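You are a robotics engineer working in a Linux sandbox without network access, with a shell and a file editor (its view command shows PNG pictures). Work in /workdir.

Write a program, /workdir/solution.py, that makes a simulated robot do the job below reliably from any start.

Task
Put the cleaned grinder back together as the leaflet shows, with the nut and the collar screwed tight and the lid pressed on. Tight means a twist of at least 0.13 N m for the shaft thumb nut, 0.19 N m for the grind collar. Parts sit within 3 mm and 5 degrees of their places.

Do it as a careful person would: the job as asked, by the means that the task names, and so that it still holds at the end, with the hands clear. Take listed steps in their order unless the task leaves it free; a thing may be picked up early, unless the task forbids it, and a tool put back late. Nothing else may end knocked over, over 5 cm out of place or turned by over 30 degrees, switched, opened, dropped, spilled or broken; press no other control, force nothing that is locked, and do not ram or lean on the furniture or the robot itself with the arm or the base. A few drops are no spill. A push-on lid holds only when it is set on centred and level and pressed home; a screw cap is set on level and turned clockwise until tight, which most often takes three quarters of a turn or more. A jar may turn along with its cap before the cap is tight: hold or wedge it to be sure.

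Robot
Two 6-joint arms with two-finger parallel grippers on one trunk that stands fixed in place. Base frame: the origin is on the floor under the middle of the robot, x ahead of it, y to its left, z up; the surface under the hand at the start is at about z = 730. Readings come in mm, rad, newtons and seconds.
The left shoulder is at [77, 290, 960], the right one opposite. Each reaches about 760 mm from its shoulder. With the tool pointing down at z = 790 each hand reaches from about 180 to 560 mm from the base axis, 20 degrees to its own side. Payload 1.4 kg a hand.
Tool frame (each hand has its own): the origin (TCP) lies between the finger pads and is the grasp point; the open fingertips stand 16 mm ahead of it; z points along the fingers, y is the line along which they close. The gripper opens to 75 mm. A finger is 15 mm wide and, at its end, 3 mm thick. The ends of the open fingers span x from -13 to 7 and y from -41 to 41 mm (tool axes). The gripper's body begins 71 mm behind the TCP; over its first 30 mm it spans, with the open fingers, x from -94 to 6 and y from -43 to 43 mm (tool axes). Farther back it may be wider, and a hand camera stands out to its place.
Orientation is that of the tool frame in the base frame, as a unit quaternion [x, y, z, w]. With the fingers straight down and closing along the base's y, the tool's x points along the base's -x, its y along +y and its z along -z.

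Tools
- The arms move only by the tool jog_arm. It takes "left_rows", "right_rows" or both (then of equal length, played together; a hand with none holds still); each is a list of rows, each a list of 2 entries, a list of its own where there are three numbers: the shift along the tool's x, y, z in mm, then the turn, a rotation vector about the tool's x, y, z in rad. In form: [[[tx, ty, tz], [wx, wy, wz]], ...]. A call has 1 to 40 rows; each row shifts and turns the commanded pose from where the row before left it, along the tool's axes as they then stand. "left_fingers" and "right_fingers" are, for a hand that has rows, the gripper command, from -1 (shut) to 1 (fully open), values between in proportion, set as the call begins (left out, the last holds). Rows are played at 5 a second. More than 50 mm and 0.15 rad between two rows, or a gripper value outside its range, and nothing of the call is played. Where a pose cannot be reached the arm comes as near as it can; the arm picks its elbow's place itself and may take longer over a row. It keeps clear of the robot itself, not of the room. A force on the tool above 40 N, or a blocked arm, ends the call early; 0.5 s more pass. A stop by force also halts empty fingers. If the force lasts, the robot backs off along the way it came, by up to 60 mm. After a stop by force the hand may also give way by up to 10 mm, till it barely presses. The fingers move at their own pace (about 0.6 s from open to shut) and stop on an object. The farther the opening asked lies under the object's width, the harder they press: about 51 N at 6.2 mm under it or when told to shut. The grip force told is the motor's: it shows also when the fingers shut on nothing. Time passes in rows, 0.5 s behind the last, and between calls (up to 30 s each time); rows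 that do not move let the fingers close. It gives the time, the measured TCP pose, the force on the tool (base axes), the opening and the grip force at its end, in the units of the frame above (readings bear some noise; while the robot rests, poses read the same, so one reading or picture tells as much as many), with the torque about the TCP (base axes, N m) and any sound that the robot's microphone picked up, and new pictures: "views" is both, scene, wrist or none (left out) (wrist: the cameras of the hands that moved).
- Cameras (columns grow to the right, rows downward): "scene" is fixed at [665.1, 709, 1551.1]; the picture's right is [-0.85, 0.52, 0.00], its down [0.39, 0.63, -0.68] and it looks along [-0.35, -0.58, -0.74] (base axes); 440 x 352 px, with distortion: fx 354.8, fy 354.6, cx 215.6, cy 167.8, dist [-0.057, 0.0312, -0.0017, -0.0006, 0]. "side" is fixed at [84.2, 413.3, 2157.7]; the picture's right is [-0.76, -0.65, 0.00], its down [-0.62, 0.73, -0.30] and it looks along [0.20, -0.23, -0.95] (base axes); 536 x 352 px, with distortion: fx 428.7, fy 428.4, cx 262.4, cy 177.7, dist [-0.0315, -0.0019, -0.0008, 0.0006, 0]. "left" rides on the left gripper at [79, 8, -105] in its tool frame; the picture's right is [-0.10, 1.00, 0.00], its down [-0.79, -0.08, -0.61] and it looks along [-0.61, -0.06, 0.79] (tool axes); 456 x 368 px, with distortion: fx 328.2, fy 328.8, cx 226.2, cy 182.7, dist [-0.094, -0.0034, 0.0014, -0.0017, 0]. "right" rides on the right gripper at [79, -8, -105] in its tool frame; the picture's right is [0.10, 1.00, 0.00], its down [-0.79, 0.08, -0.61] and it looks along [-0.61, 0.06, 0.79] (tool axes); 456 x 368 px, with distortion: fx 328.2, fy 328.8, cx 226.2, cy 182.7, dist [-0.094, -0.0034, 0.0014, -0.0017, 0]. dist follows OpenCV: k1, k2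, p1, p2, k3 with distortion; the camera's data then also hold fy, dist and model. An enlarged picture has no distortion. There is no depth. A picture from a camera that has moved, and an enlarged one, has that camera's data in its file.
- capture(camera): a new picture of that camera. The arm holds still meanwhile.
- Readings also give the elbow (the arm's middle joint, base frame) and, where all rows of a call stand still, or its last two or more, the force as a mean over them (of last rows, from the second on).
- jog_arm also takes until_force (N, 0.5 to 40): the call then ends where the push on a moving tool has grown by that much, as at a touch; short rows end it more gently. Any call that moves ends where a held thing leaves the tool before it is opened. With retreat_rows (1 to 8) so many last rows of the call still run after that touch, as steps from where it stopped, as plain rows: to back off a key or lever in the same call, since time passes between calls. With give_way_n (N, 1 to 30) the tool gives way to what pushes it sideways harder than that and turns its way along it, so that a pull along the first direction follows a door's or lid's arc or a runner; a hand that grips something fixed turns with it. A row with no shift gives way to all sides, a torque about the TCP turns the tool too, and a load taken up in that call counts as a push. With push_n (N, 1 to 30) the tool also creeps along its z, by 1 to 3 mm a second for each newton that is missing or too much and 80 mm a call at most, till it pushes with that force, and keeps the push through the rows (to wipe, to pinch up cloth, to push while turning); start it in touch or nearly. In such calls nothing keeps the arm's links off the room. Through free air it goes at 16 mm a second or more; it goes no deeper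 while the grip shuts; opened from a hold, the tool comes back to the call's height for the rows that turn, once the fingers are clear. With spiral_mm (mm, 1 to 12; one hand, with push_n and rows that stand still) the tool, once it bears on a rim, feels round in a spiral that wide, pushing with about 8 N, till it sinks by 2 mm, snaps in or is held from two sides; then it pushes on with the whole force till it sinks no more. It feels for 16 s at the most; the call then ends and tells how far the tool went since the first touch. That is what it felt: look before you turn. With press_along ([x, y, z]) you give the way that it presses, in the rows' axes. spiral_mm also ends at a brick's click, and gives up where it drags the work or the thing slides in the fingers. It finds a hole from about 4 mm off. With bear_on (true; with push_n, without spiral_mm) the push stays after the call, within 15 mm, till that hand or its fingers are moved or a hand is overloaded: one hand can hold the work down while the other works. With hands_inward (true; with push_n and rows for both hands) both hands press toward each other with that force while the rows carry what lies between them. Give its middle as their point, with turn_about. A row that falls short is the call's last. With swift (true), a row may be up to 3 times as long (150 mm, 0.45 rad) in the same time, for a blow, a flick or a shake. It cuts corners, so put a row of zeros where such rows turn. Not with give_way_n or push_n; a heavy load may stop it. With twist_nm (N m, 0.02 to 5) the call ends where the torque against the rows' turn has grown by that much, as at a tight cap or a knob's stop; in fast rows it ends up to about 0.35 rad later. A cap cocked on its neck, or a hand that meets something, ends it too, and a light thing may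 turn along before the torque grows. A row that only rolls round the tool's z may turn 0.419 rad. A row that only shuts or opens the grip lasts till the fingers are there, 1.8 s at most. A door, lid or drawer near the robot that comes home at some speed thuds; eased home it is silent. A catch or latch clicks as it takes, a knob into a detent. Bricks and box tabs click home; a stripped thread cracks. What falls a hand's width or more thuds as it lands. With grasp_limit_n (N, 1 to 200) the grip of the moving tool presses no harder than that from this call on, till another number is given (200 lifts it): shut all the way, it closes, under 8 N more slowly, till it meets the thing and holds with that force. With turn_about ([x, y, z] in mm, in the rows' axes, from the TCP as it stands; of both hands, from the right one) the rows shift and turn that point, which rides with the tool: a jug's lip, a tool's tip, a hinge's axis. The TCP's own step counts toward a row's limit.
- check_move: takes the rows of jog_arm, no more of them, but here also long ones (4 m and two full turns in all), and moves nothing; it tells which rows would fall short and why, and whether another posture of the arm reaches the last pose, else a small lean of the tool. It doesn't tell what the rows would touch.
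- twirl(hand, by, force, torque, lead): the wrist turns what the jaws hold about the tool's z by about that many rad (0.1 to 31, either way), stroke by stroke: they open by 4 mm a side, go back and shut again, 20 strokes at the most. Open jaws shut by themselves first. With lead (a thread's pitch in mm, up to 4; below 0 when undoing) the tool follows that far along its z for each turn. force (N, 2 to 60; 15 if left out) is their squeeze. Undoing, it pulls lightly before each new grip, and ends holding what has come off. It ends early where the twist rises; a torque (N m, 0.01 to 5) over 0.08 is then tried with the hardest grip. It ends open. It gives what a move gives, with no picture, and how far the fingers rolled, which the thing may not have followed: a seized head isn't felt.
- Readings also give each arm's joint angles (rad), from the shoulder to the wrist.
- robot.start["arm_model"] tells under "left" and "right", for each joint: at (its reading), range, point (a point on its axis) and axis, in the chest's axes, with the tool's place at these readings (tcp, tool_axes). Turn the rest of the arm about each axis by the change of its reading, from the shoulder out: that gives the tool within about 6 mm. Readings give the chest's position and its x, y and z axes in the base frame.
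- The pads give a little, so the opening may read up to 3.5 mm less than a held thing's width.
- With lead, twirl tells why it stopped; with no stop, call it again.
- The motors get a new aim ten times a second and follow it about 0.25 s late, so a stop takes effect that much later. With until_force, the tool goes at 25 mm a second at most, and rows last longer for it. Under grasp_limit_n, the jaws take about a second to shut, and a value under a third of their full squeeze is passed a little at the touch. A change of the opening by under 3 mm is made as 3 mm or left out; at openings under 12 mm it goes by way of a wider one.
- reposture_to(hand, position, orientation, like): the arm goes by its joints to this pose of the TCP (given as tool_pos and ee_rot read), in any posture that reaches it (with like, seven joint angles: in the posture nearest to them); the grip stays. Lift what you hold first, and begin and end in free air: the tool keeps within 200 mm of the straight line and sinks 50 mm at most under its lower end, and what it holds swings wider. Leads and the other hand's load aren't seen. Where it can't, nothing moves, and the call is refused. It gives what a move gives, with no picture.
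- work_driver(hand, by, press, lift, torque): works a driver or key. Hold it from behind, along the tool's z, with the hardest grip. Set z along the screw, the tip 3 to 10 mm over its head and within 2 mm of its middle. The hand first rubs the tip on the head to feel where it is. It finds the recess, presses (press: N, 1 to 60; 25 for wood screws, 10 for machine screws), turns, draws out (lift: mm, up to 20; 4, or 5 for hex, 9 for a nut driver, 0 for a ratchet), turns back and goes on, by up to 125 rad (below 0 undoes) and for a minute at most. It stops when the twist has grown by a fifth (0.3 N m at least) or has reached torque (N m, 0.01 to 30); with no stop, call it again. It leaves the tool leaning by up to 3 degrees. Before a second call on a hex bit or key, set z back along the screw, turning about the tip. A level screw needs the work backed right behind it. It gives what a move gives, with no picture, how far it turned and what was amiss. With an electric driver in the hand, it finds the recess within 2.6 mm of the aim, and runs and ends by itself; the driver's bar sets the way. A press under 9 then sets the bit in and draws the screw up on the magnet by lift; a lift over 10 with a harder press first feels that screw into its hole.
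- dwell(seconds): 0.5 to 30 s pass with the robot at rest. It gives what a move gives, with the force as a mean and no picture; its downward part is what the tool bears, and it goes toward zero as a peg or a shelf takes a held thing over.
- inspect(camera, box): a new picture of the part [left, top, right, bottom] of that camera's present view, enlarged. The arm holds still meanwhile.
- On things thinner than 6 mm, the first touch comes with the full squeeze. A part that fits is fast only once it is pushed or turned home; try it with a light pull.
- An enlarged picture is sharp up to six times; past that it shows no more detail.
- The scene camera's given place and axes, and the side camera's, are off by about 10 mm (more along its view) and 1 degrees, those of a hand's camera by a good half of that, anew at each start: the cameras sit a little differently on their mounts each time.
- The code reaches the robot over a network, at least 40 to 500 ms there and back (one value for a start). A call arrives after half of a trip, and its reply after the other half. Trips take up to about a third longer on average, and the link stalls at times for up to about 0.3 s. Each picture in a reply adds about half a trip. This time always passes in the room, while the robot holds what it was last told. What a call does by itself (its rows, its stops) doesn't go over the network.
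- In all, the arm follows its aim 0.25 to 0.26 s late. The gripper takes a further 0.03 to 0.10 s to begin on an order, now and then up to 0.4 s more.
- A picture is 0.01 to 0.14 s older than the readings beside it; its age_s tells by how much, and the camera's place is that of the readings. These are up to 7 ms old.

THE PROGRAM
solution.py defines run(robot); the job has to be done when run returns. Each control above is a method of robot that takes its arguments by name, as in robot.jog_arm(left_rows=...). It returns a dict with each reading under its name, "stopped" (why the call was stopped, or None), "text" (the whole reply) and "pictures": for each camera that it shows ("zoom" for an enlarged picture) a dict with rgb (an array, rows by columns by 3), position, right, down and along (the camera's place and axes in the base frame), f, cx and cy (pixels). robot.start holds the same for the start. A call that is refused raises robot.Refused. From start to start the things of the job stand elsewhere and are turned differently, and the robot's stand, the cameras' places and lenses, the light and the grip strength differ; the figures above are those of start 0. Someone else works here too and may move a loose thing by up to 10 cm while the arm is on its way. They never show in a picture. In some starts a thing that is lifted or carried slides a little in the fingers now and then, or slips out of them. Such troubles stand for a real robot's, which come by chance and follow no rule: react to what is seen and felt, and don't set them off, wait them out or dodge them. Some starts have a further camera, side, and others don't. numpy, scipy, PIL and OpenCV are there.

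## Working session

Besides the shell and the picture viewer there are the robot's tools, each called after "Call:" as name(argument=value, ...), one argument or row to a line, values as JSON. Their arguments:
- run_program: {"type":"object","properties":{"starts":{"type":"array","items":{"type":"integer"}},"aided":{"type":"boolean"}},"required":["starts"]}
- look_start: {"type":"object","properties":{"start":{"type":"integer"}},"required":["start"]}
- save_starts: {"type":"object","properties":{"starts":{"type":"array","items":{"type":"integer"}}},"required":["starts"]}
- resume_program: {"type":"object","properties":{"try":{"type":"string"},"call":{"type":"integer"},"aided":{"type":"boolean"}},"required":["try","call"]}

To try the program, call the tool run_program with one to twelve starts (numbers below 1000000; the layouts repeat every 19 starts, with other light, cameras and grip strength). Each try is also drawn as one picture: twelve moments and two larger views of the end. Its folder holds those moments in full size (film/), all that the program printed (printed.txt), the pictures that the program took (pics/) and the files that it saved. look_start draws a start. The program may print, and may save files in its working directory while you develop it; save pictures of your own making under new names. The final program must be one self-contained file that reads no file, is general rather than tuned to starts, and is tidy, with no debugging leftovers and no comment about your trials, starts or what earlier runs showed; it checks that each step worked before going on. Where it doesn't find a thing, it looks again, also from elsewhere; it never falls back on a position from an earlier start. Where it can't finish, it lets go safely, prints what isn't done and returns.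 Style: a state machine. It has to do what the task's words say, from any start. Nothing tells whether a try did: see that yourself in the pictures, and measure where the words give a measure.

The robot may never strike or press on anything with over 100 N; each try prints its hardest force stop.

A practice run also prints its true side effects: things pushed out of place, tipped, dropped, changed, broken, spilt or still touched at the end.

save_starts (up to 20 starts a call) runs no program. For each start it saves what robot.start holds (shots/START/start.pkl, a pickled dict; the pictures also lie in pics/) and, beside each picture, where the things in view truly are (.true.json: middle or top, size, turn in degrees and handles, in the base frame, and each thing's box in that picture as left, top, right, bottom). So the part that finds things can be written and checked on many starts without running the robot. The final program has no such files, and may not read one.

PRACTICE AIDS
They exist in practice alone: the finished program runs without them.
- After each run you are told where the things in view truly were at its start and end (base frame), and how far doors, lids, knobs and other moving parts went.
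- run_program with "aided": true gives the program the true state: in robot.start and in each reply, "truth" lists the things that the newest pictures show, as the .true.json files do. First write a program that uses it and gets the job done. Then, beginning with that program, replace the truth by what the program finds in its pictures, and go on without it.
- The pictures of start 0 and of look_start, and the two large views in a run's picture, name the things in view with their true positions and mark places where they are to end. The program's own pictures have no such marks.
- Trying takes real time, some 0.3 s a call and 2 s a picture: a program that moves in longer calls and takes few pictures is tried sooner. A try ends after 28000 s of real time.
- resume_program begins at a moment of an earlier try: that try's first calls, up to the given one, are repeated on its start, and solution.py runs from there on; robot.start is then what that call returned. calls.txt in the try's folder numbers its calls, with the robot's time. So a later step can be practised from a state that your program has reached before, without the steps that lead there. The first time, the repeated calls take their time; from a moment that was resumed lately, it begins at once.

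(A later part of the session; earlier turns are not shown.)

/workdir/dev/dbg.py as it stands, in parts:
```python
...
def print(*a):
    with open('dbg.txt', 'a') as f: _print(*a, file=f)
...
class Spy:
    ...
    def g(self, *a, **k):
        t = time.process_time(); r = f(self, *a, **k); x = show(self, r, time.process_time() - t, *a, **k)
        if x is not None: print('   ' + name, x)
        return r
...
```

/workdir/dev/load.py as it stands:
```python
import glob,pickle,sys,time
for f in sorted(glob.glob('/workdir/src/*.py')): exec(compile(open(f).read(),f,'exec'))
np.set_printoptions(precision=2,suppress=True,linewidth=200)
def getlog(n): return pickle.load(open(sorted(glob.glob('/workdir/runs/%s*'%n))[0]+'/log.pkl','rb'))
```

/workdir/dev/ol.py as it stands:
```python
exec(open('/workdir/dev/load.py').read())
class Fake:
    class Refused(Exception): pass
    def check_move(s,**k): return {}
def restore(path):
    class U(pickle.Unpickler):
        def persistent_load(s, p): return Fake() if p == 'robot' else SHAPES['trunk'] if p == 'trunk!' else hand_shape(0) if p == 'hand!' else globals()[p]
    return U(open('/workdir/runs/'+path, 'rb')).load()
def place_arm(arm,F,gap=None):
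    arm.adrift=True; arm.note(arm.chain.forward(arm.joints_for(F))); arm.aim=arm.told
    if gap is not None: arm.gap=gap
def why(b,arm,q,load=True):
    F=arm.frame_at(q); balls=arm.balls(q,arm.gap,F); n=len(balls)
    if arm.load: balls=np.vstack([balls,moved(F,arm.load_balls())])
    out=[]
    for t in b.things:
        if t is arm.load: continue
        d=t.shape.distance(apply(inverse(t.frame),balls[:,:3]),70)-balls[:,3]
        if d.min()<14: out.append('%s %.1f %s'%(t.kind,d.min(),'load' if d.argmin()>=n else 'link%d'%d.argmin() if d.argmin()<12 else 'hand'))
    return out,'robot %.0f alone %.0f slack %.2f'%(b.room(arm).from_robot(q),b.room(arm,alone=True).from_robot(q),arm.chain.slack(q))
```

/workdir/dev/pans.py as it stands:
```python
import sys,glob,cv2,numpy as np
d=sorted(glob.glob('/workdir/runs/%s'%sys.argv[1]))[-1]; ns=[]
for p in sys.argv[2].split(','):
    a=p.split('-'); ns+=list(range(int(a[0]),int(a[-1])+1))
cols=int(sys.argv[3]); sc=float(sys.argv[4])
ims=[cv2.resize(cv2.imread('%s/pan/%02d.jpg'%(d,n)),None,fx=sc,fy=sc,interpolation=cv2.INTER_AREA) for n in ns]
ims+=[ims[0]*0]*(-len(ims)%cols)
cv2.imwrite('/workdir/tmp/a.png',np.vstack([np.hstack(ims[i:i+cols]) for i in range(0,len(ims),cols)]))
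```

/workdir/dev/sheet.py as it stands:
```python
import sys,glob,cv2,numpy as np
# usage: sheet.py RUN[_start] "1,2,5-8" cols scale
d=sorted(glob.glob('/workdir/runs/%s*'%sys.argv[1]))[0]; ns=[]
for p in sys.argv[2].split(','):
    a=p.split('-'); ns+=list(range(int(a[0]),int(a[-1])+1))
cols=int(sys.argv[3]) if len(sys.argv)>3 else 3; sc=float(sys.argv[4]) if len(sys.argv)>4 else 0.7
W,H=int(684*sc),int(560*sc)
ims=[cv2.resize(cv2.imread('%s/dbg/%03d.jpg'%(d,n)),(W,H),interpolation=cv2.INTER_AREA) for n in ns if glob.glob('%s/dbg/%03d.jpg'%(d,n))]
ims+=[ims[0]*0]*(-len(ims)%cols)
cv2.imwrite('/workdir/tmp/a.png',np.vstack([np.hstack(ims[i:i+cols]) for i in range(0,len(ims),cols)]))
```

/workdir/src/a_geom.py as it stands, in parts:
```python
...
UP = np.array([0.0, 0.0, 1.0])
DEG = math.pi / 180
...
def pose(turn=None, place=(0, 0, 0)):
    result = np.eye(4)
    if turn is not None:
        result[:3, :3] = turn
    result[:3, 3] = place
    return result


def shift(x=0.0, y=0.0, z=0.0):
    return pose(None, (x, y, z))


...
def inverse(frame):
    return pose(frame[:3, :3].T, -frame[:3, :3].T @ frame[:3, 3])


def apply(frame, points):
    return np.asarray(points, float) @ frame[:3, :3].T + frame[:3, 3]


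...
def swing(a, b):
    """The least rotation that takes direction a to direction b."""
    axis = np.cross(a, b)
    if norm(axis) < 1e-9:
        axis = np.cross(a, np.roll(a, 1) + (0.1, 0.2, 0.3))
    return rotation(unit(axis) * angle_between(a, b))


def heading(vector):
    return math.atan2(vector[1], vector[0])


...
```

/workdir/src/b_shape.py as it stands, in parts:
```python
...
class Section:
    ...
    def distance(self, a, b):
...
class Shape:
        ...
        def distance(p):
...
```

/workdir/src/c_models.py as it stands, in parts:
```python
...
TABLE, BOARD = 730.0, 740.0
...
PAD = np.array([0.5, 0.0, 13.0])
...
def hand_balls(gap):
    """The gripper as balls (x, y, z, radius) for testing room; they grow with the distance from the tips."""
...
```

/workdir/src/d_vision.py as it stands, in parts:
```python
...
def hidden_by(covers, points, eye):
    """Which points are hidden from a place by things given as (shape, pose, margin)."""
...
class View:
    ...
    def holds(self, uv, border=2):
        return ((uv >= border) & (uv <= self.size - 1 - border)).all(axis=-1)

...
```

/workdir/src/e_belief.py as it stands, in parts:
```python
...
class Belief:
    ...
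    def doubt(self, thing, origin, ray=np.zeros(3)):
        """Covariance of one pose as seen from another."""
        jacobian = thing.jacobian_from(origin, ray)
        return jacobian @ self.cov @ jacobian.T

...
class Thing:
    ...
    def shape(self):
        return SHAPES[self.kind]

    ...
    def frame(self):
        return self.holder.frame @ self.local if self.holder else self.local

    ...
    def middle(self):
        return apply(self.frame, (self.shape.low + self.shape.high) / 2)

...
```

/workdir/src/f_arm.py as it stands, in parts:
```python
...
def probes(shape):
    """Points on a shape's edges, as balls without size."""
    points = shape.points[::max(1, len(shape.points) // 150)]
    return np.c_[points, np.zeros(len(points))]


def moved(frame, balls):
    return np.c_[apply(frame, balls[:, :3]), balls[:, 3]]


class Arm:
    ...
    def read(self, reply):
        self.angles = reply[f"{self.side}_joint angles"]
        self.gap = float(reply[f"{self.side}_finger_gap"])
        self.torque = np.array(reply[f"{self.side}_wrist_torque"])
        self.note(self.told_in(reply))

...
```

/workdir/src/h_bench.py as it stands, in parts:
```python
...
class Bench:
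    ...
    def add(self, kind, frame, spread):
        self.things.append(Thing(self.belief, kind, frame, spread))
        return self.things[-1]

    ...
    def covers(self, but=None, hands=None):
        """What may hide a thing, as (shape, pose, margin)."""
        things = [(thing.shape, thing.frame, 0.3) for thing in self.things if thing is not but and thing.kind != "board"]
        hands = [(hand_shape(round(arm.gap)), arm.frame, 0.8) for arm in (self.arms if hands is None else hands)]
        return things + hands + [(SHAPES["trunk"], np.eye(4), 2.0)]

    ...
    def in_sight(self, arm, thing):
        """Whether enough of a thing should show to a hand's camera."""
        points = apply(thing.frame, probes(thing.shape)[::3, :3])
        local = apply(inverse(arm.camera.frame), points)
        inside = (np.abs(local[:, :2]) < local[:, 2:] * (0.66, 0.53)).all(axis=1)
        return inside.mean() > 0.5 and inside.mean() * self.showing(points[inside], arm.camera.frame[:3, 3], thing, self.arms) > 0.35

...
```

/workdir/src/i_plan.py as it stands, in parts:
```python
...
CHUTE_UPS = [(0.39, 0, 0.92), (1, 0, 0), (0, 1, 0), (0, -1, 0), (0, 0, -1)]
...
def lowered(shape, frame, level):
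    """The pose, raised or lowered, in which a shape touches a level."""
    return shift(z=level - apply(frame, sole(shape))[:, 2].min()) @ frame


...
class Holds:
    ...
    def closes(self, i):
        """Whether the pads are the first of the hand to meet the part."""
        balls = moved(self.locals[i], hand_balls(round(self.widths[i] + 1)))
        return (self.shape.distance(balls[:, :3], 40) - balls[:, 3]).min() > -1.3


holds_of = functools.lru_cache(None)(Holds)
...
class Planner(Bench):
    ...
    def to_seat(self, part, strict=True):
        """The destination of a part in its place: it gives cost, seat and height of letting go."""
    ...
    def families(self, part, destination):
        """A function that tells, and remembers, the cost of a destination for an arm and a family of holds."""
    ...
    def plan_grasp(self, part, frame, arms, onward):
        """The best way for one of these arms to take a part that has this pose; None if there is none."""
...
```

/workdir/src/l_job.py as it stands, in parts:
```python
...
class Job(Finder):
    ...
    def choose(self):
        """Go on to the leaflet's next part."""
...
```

View /workdir/tmp/a.png

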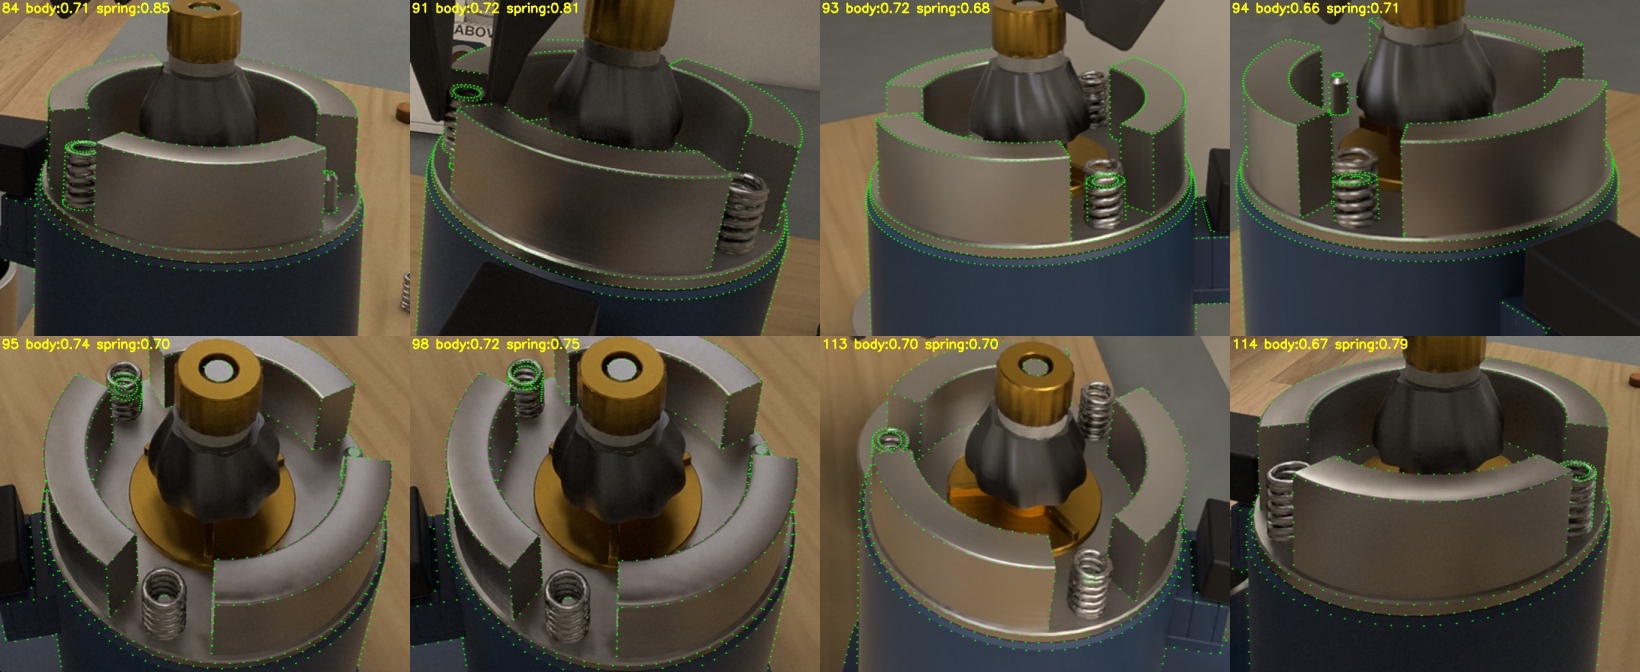

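```bash
cd /workdir; python3 dev/sheet.py 040_start0 "81-86,94,95" 4 0.6; grep -n "pic\(79\|8[0-7]\) " runs/040_start0/dbg.txt | cut -c1-140; grep -n "== fetch spring" -A12 runs/040_start0/dbg.txt | head -30 | cut -c1-150
```

```text
533:   pic79 r body 0.70/370 moved(cam) [0.  0.  0.1] err [1.1 3.8 0.2] tilt 0.4/0
534:   pic79 r nut 0.75/129 moved(cam) [-0.   0.1  0. ] err [1.3 4.1 0.6] tilt 0.3/0
542:   pic80 r body 0.70/373 moved(cam) [-0.  -0.2  0.1] err [1.1 3.8 0.2] tilt 0.4/0
543:   pic80 r nut 0.78/116 moved(cam) [-0.2  0.1  0.1] err [1.5 4.1 0.6] tilt 0.3/0
562:   pic81 l body 0.66/325 moved(cam) [-0.4 -0.4 -0.2] err [1.  3.9 0.2] tilt 0.4/0
563:   pic81 l spring 0.62/65 moved(cam) [-1.4  0.5  0.6] err [-1.   4.9  0.8] tilt 2.0/1
565:   pic82 l body 0.68/320 moved(cam) [-0.2  0.2  0.4] err [0.9 3.9 0.1] tilt 0.3/0
566:   pic82 l spring 0.68/51 moved(cam) [ 0.6 -0.5  6. ] err [ 2.6 -0.5 -1.1] tilt 1.0/1
567:   pic83 r body 0.67/332 moved(cam) [0.4 0.1 0.1] err [0.7 3.8 0.2] tilt 0.3/0
568:   pic83 r spring FAIL moved(cam) [0. 0. 0.] err [ 2.5 -0.4 -1.2] tilt 1.0/1
570:   pic84 l body 0.68/323 moved(cam) [ 0.5 -0.  -0.2] err [0.7 3.8 0.2] tilt 0.3/0
571:   pic84 l spring 0.68/54 moved(cam) [ 0.1 -0.1  1.6] err [ 2.7 -0.9 -0.9] tilt 1.1/1
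572:   pic85 r body 0.68/649 moved(cam) [-0.  0.  0.] err [0.7 3.8 0.2] tilt 0.3/0
573:   pic85 r spring FAIL moved(cam) [0. 0. 0.] err [ 2.8 -0.9 -0.9] tilt 1.1/1
582:   pic86 l body 0.71/310 moved(cam) [ 0.3 -0.2 -0.4] err [0.7 3.9 0.2] tilt 0.3/0
583:   pic86 l spring 0.74/36 moved(cam) [ 1.3 -0.1  0.1] err [ 4.  -0.4 -1.6] tilt 3.4/2
584:   pic87 r body 0.68/607 moved(cam) [-0.1 -0.  -0. ] err [0.7 3.9 0.2] tilt 0.3/0
585:   pic87 r spring FAIL moved(cam) [0. 0. 0.] err [ 4.  -0.5 -1.6] tilt 3.4/2
552:== fetch spring [c457 t740 r1113]
553-   plan_grasp 1.4s ('left', 2.49, 9.0, 23.0, 'pitch 35/35', 'pad [ 2.46  0.   15.22]')
554-   plan_grasp 0.0s ('left', 2.49, 9.0, 23.0, 'pitch 35/35', 'pad [ 2.46  0.   15.22]')
555-   grip (np.int64(23),) -> 23.6 read-aim [ 0.96 -1.14  1.68]
556-   grip (np.int64(23),) -> 23.6 read-aim [ 1.08 -1.1   1.54]
557-   settle miss [-0.62  0.3  -0.67] bias [-0.35  0.84 -0.85]
558-   grip (np.int64(14),) -> 14.4 read-aim [ 0.23 -0.91  1.92]
559-   settle miss [ 0.24  0.26 -1.01] bias [-0.35  0.84 -0.85]
560-   grip (0, 20) -> 8.4 read-aim [ 0.43 -1.01  2.02]
561-== seat spring [c466 t754 r1121]
562-   pic81 l body 0.66/325 moved(cam) [-0.4 -0.4 -0.2] err [1.  3.9 0.2] tilt 0.4/0
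563-   pic81 l spring 0.62/65 moved(cam) [-1.4  0.5  0.6] err [-1.   4.9  0.8] tilt 2.0/1
564-   glide miss [ 1.68 -1.42 -0.72] bias [ 1.35 -1.13 -0.57]
--
662:== fetch spring [c538 t859 r1271]
663-   plan_grasp 2.6s None
664-   plan_grasp 15.9s None
665-! spring: the spring is not where it was [c538 t859 r1290]
666-  File "solution.py", line 2641, in fetch
667-    raise Setback(f"no way to take the {part.kind}") if part.holder else Lost(part)
668-
669-SETBACK 2 call 538
670-Setback: the spring is not where it was.
671-== recover spring [c538 t859 r1290]
672-== search spring [c540 t884 r1301]
673-   locate spring 0.00 shown 0.0 at None 0.0s
674-   peer [480. 115. 748.] left [c545 t885 r1304]
--
680:== fetch spring [c555 t898 r1320]
681-   plan_grasp 2.3s None
```

View /workdir/tmp/a.png

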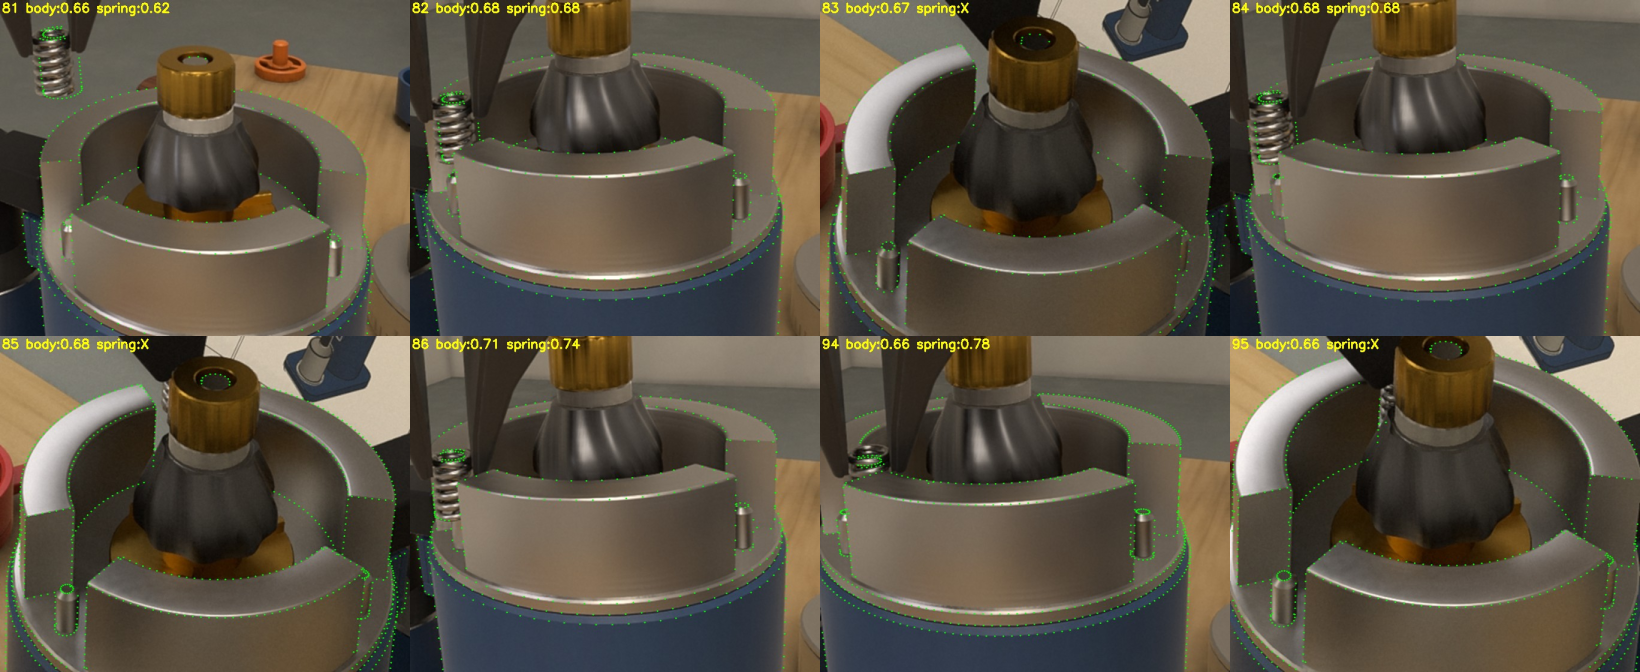

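```bash
cd /workdir; cat src/e_belief.py; export OMP_NUM_THREADS=1; cat > /tmp/s0.py <<'E'
exec(open('/workdir/dev/ol.py').read())
b=restore('040_start0/cp_06.pkl')
print([(t.kind,t.middle.round(0)) for t in b.things if t.kind in('spring','body')], heading(b.body.frame[:3,0])/DEG)
b=restore('040_start0/sb_02.pkl'); p=b.part; print(p.middle,p.frame[:3,2],apply(inverse(b.body.frame),p.middle), p in b.things)
for t in b.things:
    if t is not p:
        d=t.shape.distance(apply(inverse(t.frame),p.middle[None]),90)[0]
        if d<80: print(t.kind,d)
E
python3 /tmp/s0.py; python3 dev/pans.py 040_start0 13-15 3 0.6
```

```text
# ---------------------------------------------------------------- what is known, and how well

def adjoint(frame):
    """Takes a small shift and turn in a frame's own axes to those of the frame that it is given in."""
    turn, place = frame[:3, :3], frame[:3, 3]
    result = np.zeros((6, 6))
    result[:3, :3] = result[3:, 3:] = turn
    result[:3, 3:] = np.cross(place, turn.T).T
    return result


def untwist(frame):
    return np.r_[frame[:3, 3], rotvec(frame)]


def variance(spread, pivot=None):
    """Covariance from spreads; those of a pose may be given for turns about a point, or in the axes of a frame."""
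    cov = np.diag(np.square(np.asarray(spread, float)))
    if pivot is None:
        return cov
    change = adjoint(pivot if np.ndim(pivot) == 2 else shift(*pivot))
    return change @ cov @ change.T


class Belief:
    """One Kalman filter over the errors of both arms and cameras and the poses of all things."""

    def __init__(self):
        self.mean, self.cov = np.zeros(0), np.zeros((0, 0))

    def add(self, mean, spread):
        span = slice(len(self.mean), len(self.mean) + len(mean))
        self.mean, self.cov = np.r_[self.mean, mean], linalg.block_diag(self.cov, variance(spread))
        return span

    def rewrite(self, span, jacobian, noise):
        """The errors in a span become this mix of the present ones, with some fresh noise."""
        cross = jacobian @ self.cov
        own = cross @ jacobian.T + noise
        self.cov[span], self.cov[:, span] = cross, cross.T
        self.cov[span, span] = own

    def fade(self, span, kept, spread):
        """A drifting error keeps only a share of itself."""
        self.mean[span] *= kept
        self.rewrite(span, kept * np.eye(len(self.mean))[span], (1 - kept ** 2) * variance(spread))

    def constrain(self, jacobian, miss, spread):
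        """Learn that a mix of the errors should grow by `miss`."""
        cross = jacobian @ self.cov
        gain = np.linalg.solve(cross @ jacobian.T + variance(spread), cross).T
        self.mean = self.mean + gain @ miss
        self.cov = self.cov - gain @ cross

    def doubt(self, thing, origin, ray=np.zeros(3)):
        """Covariance of one pose as seen from another."""
        jacobian = thing.jacobian_from(origin, ray)
        return jacobian @ self.cov @ jacobian.T

    def observe(self, thing, camera, ray, seen, info, noise):
        """Take in a pose, seen along a ray, that was fitted under this filter's own prediction plus `noise`."""
        start = self.mean.copy()
        for _ in range(3):
            jacobian = thing.jacobian_from(camera, ray)
            cross = jacobian @ self.cov
            total = cross @ jacobian.T + noise
            miss = untwist(inverse(thing.apparent(ray)) @ camera.frame @ seen) + jacobian @ (self.mean - start)
            self.mean = start + cross.T @ np.linalg.solve(total, miss)
        cov = self.cov - cross.T @ np.linalg.solve(np.eye(6) + info @ total, info) @ cross
        self.cov = (cov + cov.T) / 2


class Thing:
    """Something with an uncertain pose, in the room or fixed to a holder.

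    Its model may be a little too large or too small, so that it seems farther or nearer than it is.
    """

    def __init__(self, belief, kind, local, spread, holder=None):
        self.belief, self.kind, self.anchor, self.holder = belief, kind, local, holder
        self.span = belief.add(np.zeros(6), spread)
        self.size = belief.add([0], [0.002 + 0.3 / norm(self.shape.high - self.shape.low) if kind in SHAPES else 0.001])

    @property
    def shape(self):
        return SHAPES[self.kind]

    @property
    def local(self):
        return self.anchor @ twist(self.belief.mean[self.span])

    @property
    def frame(self):
        return self.holder.frame @ self.local if self.holder else self.local

    @property
    def middle(self):
        return apply(self.frame, (self.shape.low + self.shape.high) / 2)

    def apparent(self, ray):
        """The pose that it seems to have to a camera whose ray to it, in its own axes, is this one."""
        return self.frame @ shift(*(ray * self.belief.mean[self.size]))

    def jacobian(self):
        """How the pose, in its own axes, depends on the filter's errors."""
        result = np.eye(len(self.belief.mean))[self.span]
        return result + adjoint(inverse(self.local)) @ self.holder.jacobian() if self.holder else result

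    def jacobian_from(self, origin, ray=np.zeros(3)):
        result = self.jacobian()
        result[:3, self.size] = ray[:, None]
        return result - adjoint(inverse(self.frame) @ origin.frame) @ origin.jacobian() if origin else result

    def put(self, frame, spread, holder=None, pivot=None):
        """Forget the old pose for this one."""
        self.holder, self.anchor = holder, inverse(holder.frame) @ frame if holder else frame
        self.belief.mean[self.span] = 0
        self.belief.rewrite(self.span, np.zeros((6, len(self.belief.mean))), variance(spread, pivot))

    def hand_over(self, holder, spread, pivot=None):
        """From now on it is fixed to another holder; it may have shifted by `spread` meanwhile."""
        frame, jacobian = self.frame, self.jacobian_from(holder)
        self.holder, self.anchor = holder, inverse(holder.frame) @ frame if holder else frame
        self.belief.mean[self.span] = 0
        self.belief.rewrite(self.span, jacobian, variance(spread, pivot))

    def loosen(self, spread, pivot=None):
        self.hand_over(self.holder, spread, pivot)
[('body', array([489.,   9., 827.])), ('spring', array([382., 217., 747.])), ('spring', array([438., 207., 747.])), ('spring', array([421., 172., 747.]))] -8.17132537702319
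[478.98  86.89 744.15] [ 0.02  1.   -0.05] [18.24 76.19  3.83] True
board 4.161049552914847
body 21.864704279769125
```

View /workdir/tmp/a.png

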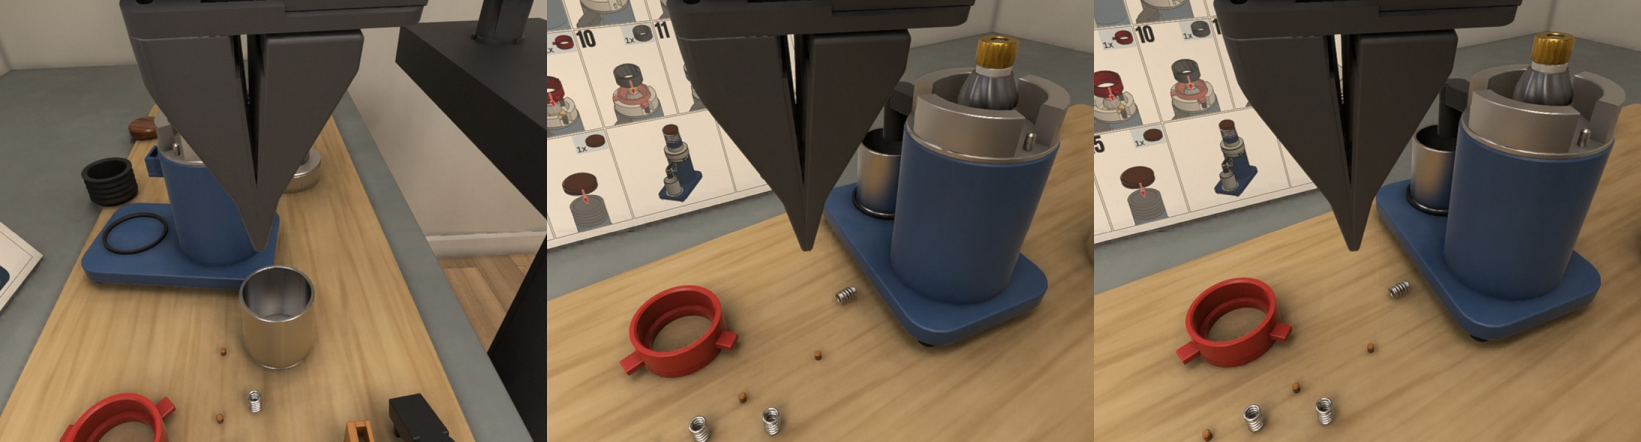

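```bash
cd /workdir; export OMP_NUM_THREADS=1; cat > /tmp/s0.py <<'E'
exec(open('/workdir/dev/ol.py').read())
b=restore('040_start0/cp_06.pkl'); b.choose(); p=b.part; print(p.middle, np.sqrt(np.diag(b.belief.doubt(p,b.arms[0]))))
on=b.families(p,b.to_seat(p)); g=b.plan_grasp(p,p.frame,b.arms,on); a=g.arm
for h in (45,11):
    place_arm(a,shift(z=h)@p.frame@g.local,23)
    pts=apply(p.frame,probes(p.shape)[::3,:3]); loc=apply(inverse(a.camera.frame),pts); print(h,b.in_sight(a,p),(loc[:,:2]/loc[:,2:]).mean(0),a.camera.frame[:3,3])
    names=[t.kind for t in b.things if t is not p and t.kind!='board']+['l','r','trunk']
    for n,c in zip(names,b.covers(p,b.arms)):
        x=hidden_by([c],pts,a.camera.frame[:3,3]).mean()
        if x: print('  ',n,x)
E
python3 /tmp/s0.py; sed -n 1,203p src/b_shape.py | grep -n "def \|class "; sed -n 15,32p src/d_vision.py; cat /tmp/far.py /tmp/t12.py; grep -n "def hand_down" -A8 src/*.py
```

```text
[381.8 217.3 747.1] [1.54 1.23 1.15 0.01 0.01 0.15]
45 False [ 0.02 -0.35] [247.75 209.59 845.75]
   dock 0.8888888888888888
11 False [ 0.03 -0.15] [247.75 209.59 811.75]
   dock 1.0
5:def polygon_distance(outline, points):
20:def beyond(points, low, high):
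26:class Section:
31:    def __init__(self, outline):
37:    def distance(self, a, b):
47:class Shape:
53:    def __init__(self, spacing=1.5, period=0.0):
59:    def solid(self, distance, low, high):
63:    def edge(self, points, tangents):
67:    def count(self, length):
70:    def line(self, start, end):
75:    def circle(self, radius, z, centre=(0, 0), arc=(0, 2 * math.pi)):
81:    def fluted(self, radius, depth, lobes, z, phase=0.0):
88:    def lathe(self, profile, rims=(), sides=(), centre=(0, 0), arc=(0, 2 * math.pi)):
93:        def distance(p):
111:    def prism(self, outline, foot, top, frame=np.eye(4), levels=(), corners=()):
115:        def distance(p):
129:    def box(self, xs, ys, zs, frame=np.eye(4), shown=True):
133:    def hull(self, corners):
139:    def path(self, corners):
143:    def distance(self, points, within=6.0):
154:    def edges_from(self, eye):
170:    def hides(self, points, eye, margin=-0.3):
191:class Squashed:
194:    def __init__(self, shape, frame, share):
198:    def edges_from(self, eye):
202:    def hides(self, points, eye):
    return pose(Rotation.from_matrix(axes).as_matrix(), picture["position"])


def hidden_by(covers, points, eye):
    """Which points are hidden from a place by things given as (shape, pose, margin)."""
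    hidden = np.zeros(len(points), bool)
    if not len(points):
        return hidden
    start = points.mean(axis=0)
    ray, width = eye - start, np.linalg.norm(points - start, axis=1).max()
    for shape, frame, margin in covers:
        middle = apply(frame, (shape.low + shape.high) / 2) - start
        if norm(middle - ray * min(max(middle @ ray / (ray @ ray), 0), 1)) < width + norm(shape.high - shape.low) / 2:
            back = inverse(frame)
            hidden[~hidden] = shape.hides(apply(back, points[~hidden]), apply(back, eye), margin)
    return hidden


exec(open('/workdir/dev/ol.py').read())
for path in sys.argv[1:]:
    b=restore(path); part=b.part; holds=holds_of(part.kind); F=part.frame
    if part not in b.things: b.things.append(part)
    print(path,part.kind,part.middle,'up',F[2,:3],'x',F[:3,0],'off board',b.off_board(part.middle))
    for arm in b.arms:
        room=b.room(arm,[part],[(part.shape,F)],True); G=F@holds.locals; stand,drift=arm.ends()
        q=arm.chain.solve_all(inverse(stand)@G@inverse(drift))-b.belief.mean[arm.span][6:12]; sl=arm.chain.slack(q); rows=[]
        for i in np.argsort(-sl):
            if sl[i]<-0.1: break
            if G[i,2,2]>-.2 or not holds.closes(i): continue
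            sp=room.spaces(G[i],hand_balls(round(holds.widths[i]+8)),4)[0]
            if sp>-1.5:
                H=shift(*50*way_out(G[i]))@G[i]
                rows.append('  slack %.3f hover %.3f space %.1f pitch %.0f side %.2f pad %s w %.0f robot %.0f'%(sl[i],arm.chain.slack(arm.joints_for(H)),sp,angle_between(G[i,:3,2],-UP)/DEG,G[i,2,1],apply(holds.locals[i],PAD),holds.widths[i],room.from_robot(q[i])))
                if len(rows)>5: break
        print(arm.side,'\n'+'\n'.join(rows))
exec(open('/workdir/dev/ol.py').read())
b=restore('040_start12/sb_01.pkl'); part=b.part; holds=holds_of('chute'); seat=b.body.frame@b.seats(part)[0]
print(b.body.frame[:3,3],[t.kind for t in b.things])
for arm in b.arms:
    on=b.families(part,b.to_seat(part)); room=b.room(arm,[part],alone=True)
    ok=[(on(arm,i),i) for i in range(len(holds.costs)) if on(arm,i)<np.inf]
    print(arm.side,len(ok))
    for c,i in sorted(ok)[:25]: print('  %.1f'%c,'pad',apply(holds.locals[i],PAD),'z',holds.locals[i][:3,2],'y',holds.locals[i][:3,1])
src/a_geom.py:102:def hand_down(place, yaw=0.0, pitch=0.0):
src/a_geom.py-103-    """Tool pose with the fingers down, the camera looking toward yaw, the tips leaning that way by pitch."""
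src/a_geom.py-104-    return shift(*place) @ spin(z=yaw) @ spin(y=math.pi - pitch)
src/a_geom.py-105-
src/a_geom.py-106-
src/a_geom.py-107-# ---------------------------------------------------------------- arm kinematics
src/a_geom.py-108-
src/a_geom.py-109-class Chain:
src/a_geom.py-110-    """Forward and inverse kinematics of one arm, from the model that the robot tells."""
```

```bash
cd /workdir; export OMP_NUM_THREADS=1; python3 /tmp/t12.py | head -40; cat > /tmp/t12b.py <<'E'
exec(open('/workdir/dev/ol.py').read())
b=restore('040_start12/sb_01.pkl'); part=b.part; holds=holds_of('chute'); shape=part.shape
print(part.middle, part.frame[2,:3], part.holder, heading(b.body.frame[:3,0])/DEG)
ok={}
for up in CHUTE_UPS:
    F=lowered(shape,pose(swing(up,UP)),BOARD); G=F@holds.locals; s=set()
    for i in range(len(G)):
        if G[i,2,2]<-0.34 and abs(G[i,2,1])<0.55:
            balls=moved(G[i],hand_balls(round(holds.widths[i]+8)))
            if (balls[:,2]-balls[:,3]).min()>BOARD+0.5 and holds.closes(i): s.add(i)
    ok[up]=s; print(up,len(s))
seat=set(i for arm in b.arms for on in [b.families(part,b.to_seat(part))] for i in range(len(holds.costs)) if on(arm,i)<np.inf)
for a in CHUTE_UPS: print(a,[len(ok[a]&ok[c]) for c in CHUTE_UPS],'seat',len(ok[a]&seat))
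for i in sorted(ok[CHUTE_UPS[0]]&ok[CHUTE_UPS[2]])[:30]: print(apply(holds.locals[i],PAD),'z',holds.locals[i][:3,2],'y',holds.locals[i][:3,1])
E
python3 /tmp/t12b.py; grep -i chute truth_all.txt
```

```text
[ 240.72 -136.12  741.43] ['board', 'dock', 'leaflet', 'body', 'carrier', 'hopper', 'collar', 'bellows', 'cup', 'lid', 'ring', 'sweeper', 'cone', 'nut', 'spacer', 'spring', 'spring', 'spring', 'guard', 'chute']
left 23
  0.8 pad [ 0.  0. 14.] z [ 0.42  0.   -0.91] y [0. 1. 0.]
  0.8 pad [ 0.  0. 32.] z [ 0.5   0.   -0.87] y [0. 1. 0.]
  0.8 pad [-14.   0.  36.] z [ 0.5   0.   -0.87] y [0. 1. 0.]
  0.8 pad [-14.   0.  33.] z [ 0.5   0.   -0.87] y [0. 1. 0.]
  0.9 pad [-14.   0.  33.] z [ 0.42  0.   -0.91] y [0. 1. 0.]
  0.9 pad [-14.   0.  36.] z [ 0.42  0.   -0.91] y [0. 1. 0.]
  1.0 pad [ 0.  0. 32.] z [ 0.57  0.   -0.82] y [0. 1. 0.]
  1.0 pad [-14.   0.  36.] z [ 0.57  0.   -0.82] y [0. 1. 0.]
  1.0 pad [-14.   0.  33.] z [ 0.57  0.   -0.82] y [0. 1. 0.]
  1.1 pad [0. 0. 6.] z [ 0.34  0.   -0.94] y [0. 1. 0.]
  1.1 pad [ 0.  0. 32.] z [ 0.42  0.   -0.91] y [0. 1. 0.]
  1.4 pad [-14.   0.  36.] z [ 0.64  0.   -0.77] y [0. 1. 0.]
  1.6 pad [-14.   0.  33.] z [ 0.64  0.   -0.77] y [0. 1. 0.]
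  1.7 pad [0. 0. 6.] z [-0.25 -0.43 -0.87] y [-0.87  0.5   0.  ]
  1.9 pad [0. 0. 6.] z [-0.29 -0.5  -0.82] y [-0.87  0.5   0.  ]
  2.2 pad [0. 0. 6.] z [-0.32 -0.56 -0.77] y [-0.87  0.5   0.  ]
  2.5 pad [ 0. -0.  6.] z [-0.35 -0.61 -0.71] y [-0.87  0.5   0.  ]
  2.8 pad [-0.  0. 14.] z [-0.38 -0.66 -0.64] y [-0.87  0.5   0.  ]
  3.0 pad [-0.  0.  6.] z [-0.38 -0.66 -0.64] y [-0.87  0.5   0.  ]
  3.1 pad [-0.  0. 14.] z [-0.41 -0.71 -0.57] y [-0.87  0.5   0.  ]
  3.4 pad [ 0.  0. 14.] z [-0.43 -0.75 -0.5 ] y [-0.87  0.5   0.  ]
  3.9 pad [ 0.  0. 14.] z [-0.45 -0.78 -0.42] y [-0.87  0.5   0.  ]
  4.7 pad [-0.  0.  6.] z [-0.41 -0.71 -0.57] y [-0.87  0.5   0.  ]
right 133
  0.3 pad [ 0.  0. 32.] z [ 0.26  0.   -0.97] y [0. 1. 0.]
  0.3 pad [ 0.  0. 14.] z [ 0.26  0.   -0.97] y [0. 1. 0.]
  0.3 pad [-14.   0.  36.] z [ 0.26  0.   -0.97] y [0. 1. 0.]
  0.3 pad [-14.   0.  33.] z [ 0.26  0.   -0.97] y [0. 1. 0.]
  0.3 pad [ 0.  0. 32.] z [ 0.17  0.   -0.98] y [0. 1. 0.]
  0.3 pad [ 0.  0. 14.] z [ 0.17  0.   -0.98] y [0. 1. 0.]
  0.3 pad [0. 0. 6.] z [ 0.17  0.   -0.98] y [0. 1. 0.]
  0.3 pad [-14.   0.  36.] z [ 0.17  0.   -0.98] y [0. 1. 0.]
  0.3 pad [-14.   0.  33.] z [ 0.17  0.   -0.98] y [0. 1. 0.]
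  0.4 pad [ 0.  0. 32.] z [ 0.34  0.   -0.94] y [0. 1. 0.]
  0.4 pad [ 0.  0. 14.] z [ 0.34  0.   -0.94] y [0. 1. 0.]
  0.4 pad [0. 0. 6.] z [ 0.34  0.   -0.94] y [0. 1. 0.]
  0.4 pad [-14.   0.  36.] z [ 0.34  0.   -0.94] y [0. 1. 0.]
  0.4 pad [-14.   0.  33.] z [ 0.34  0.   -0.94] y [0. 1. 0.]
[174.88 -26.68 741.69] [0.01 1.   0.01] None -3.6498358859794786
(0.39, 0, 0.92) 309
(1, 0, 0) 582
(0, 1, 0) 98
(0, -1, 0) 98
(0, 0, -1) 1096
(0.39, 0, 0.92) [309, 142, 0, 0, 0] seat 97
(1, 0, 0) [142, 582, 0, 0, 100] seat 8
(0, 1, 0) [0, 0, 98, 0, 9] seat 0
(0, -1, 0) [0, 0, 0, 98, 9] seat 6
(0, 0, -1) [0, 100, 9, 9, 1096] seat 0
  grinder chute        [319, 210, 757] [22, 50, 40] yaw -172 tilt 23 [729, 785] 
  grinder chute        [649, 15, 757] [22, 50, 40] yaw -4 tilt 23 [729, 785] 
  grinder chute        [257, 111, 741] [22, 50, 40] yaw -151 tilt 90 [730, 752] 
  grinder chute        [260, 258, 757] [22, 50, 40] yaw 22 tilt 23 [729, 785] 
  grinder chute        [444, 210, 761] [22, 50, 40] yaw -90 tilt 3 [740, 782] 
  grinder chute        [302, 195, 741] [22, 50, 40] yaw -177 tilt 90 [730, 752] 
  grinder chute        [236, -113, 750] [22, 50, 40] yaw -88 tilt 4 [728, 771] 
  grinder chute        [207, 203, 757] [22, 50, 40] yaw 138 tilt 23 [729, 785] 
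  grinder chute        [226, 22, 755] [22, 50, 40] yaw 134 tilt 90 [730, 780] 
  grinder chute        [277, 129, 755] [22, 50, 40] yaw 22 tilt 90 [730, 780] 
  grinder chute        [677, 65, 744] [22, 50, 40] yaw 138 tilt 90 [728, 760] 
  grinder chute        [494, -8, 757] [22, 50, 40] yaw 177 tilt 23 [729, 785] 
  grinder chute        [178, -26, 741] [22, 50, 40] yaw -30 tilt 90 [730, 752] 
  grinder chute        [208, 222, 757] [22, 50, 40] yaw 9 tilt 23 [729, 785] 
  grinder chute        [243, 271, 757] [22, 50, 40] yaw 176 tilt 23 [729, 785] 
  grinder chute        [299, 52, 750] [22, 50, 40] yaw -84 tilt 4 [728, 771] 
  grinder chute        [691, 231, 741] [22, 50, 40] yaw 160 tilt 90 [730, 752] 
  grinder chute        [218, 66, 755] [22, 50, 40] yaw 37 tilt 90 [730, 780] 
  grinder chute        [295, 231, 757] [22, 50, 40] yaw -6 tilt 23 [729, 785] 
```

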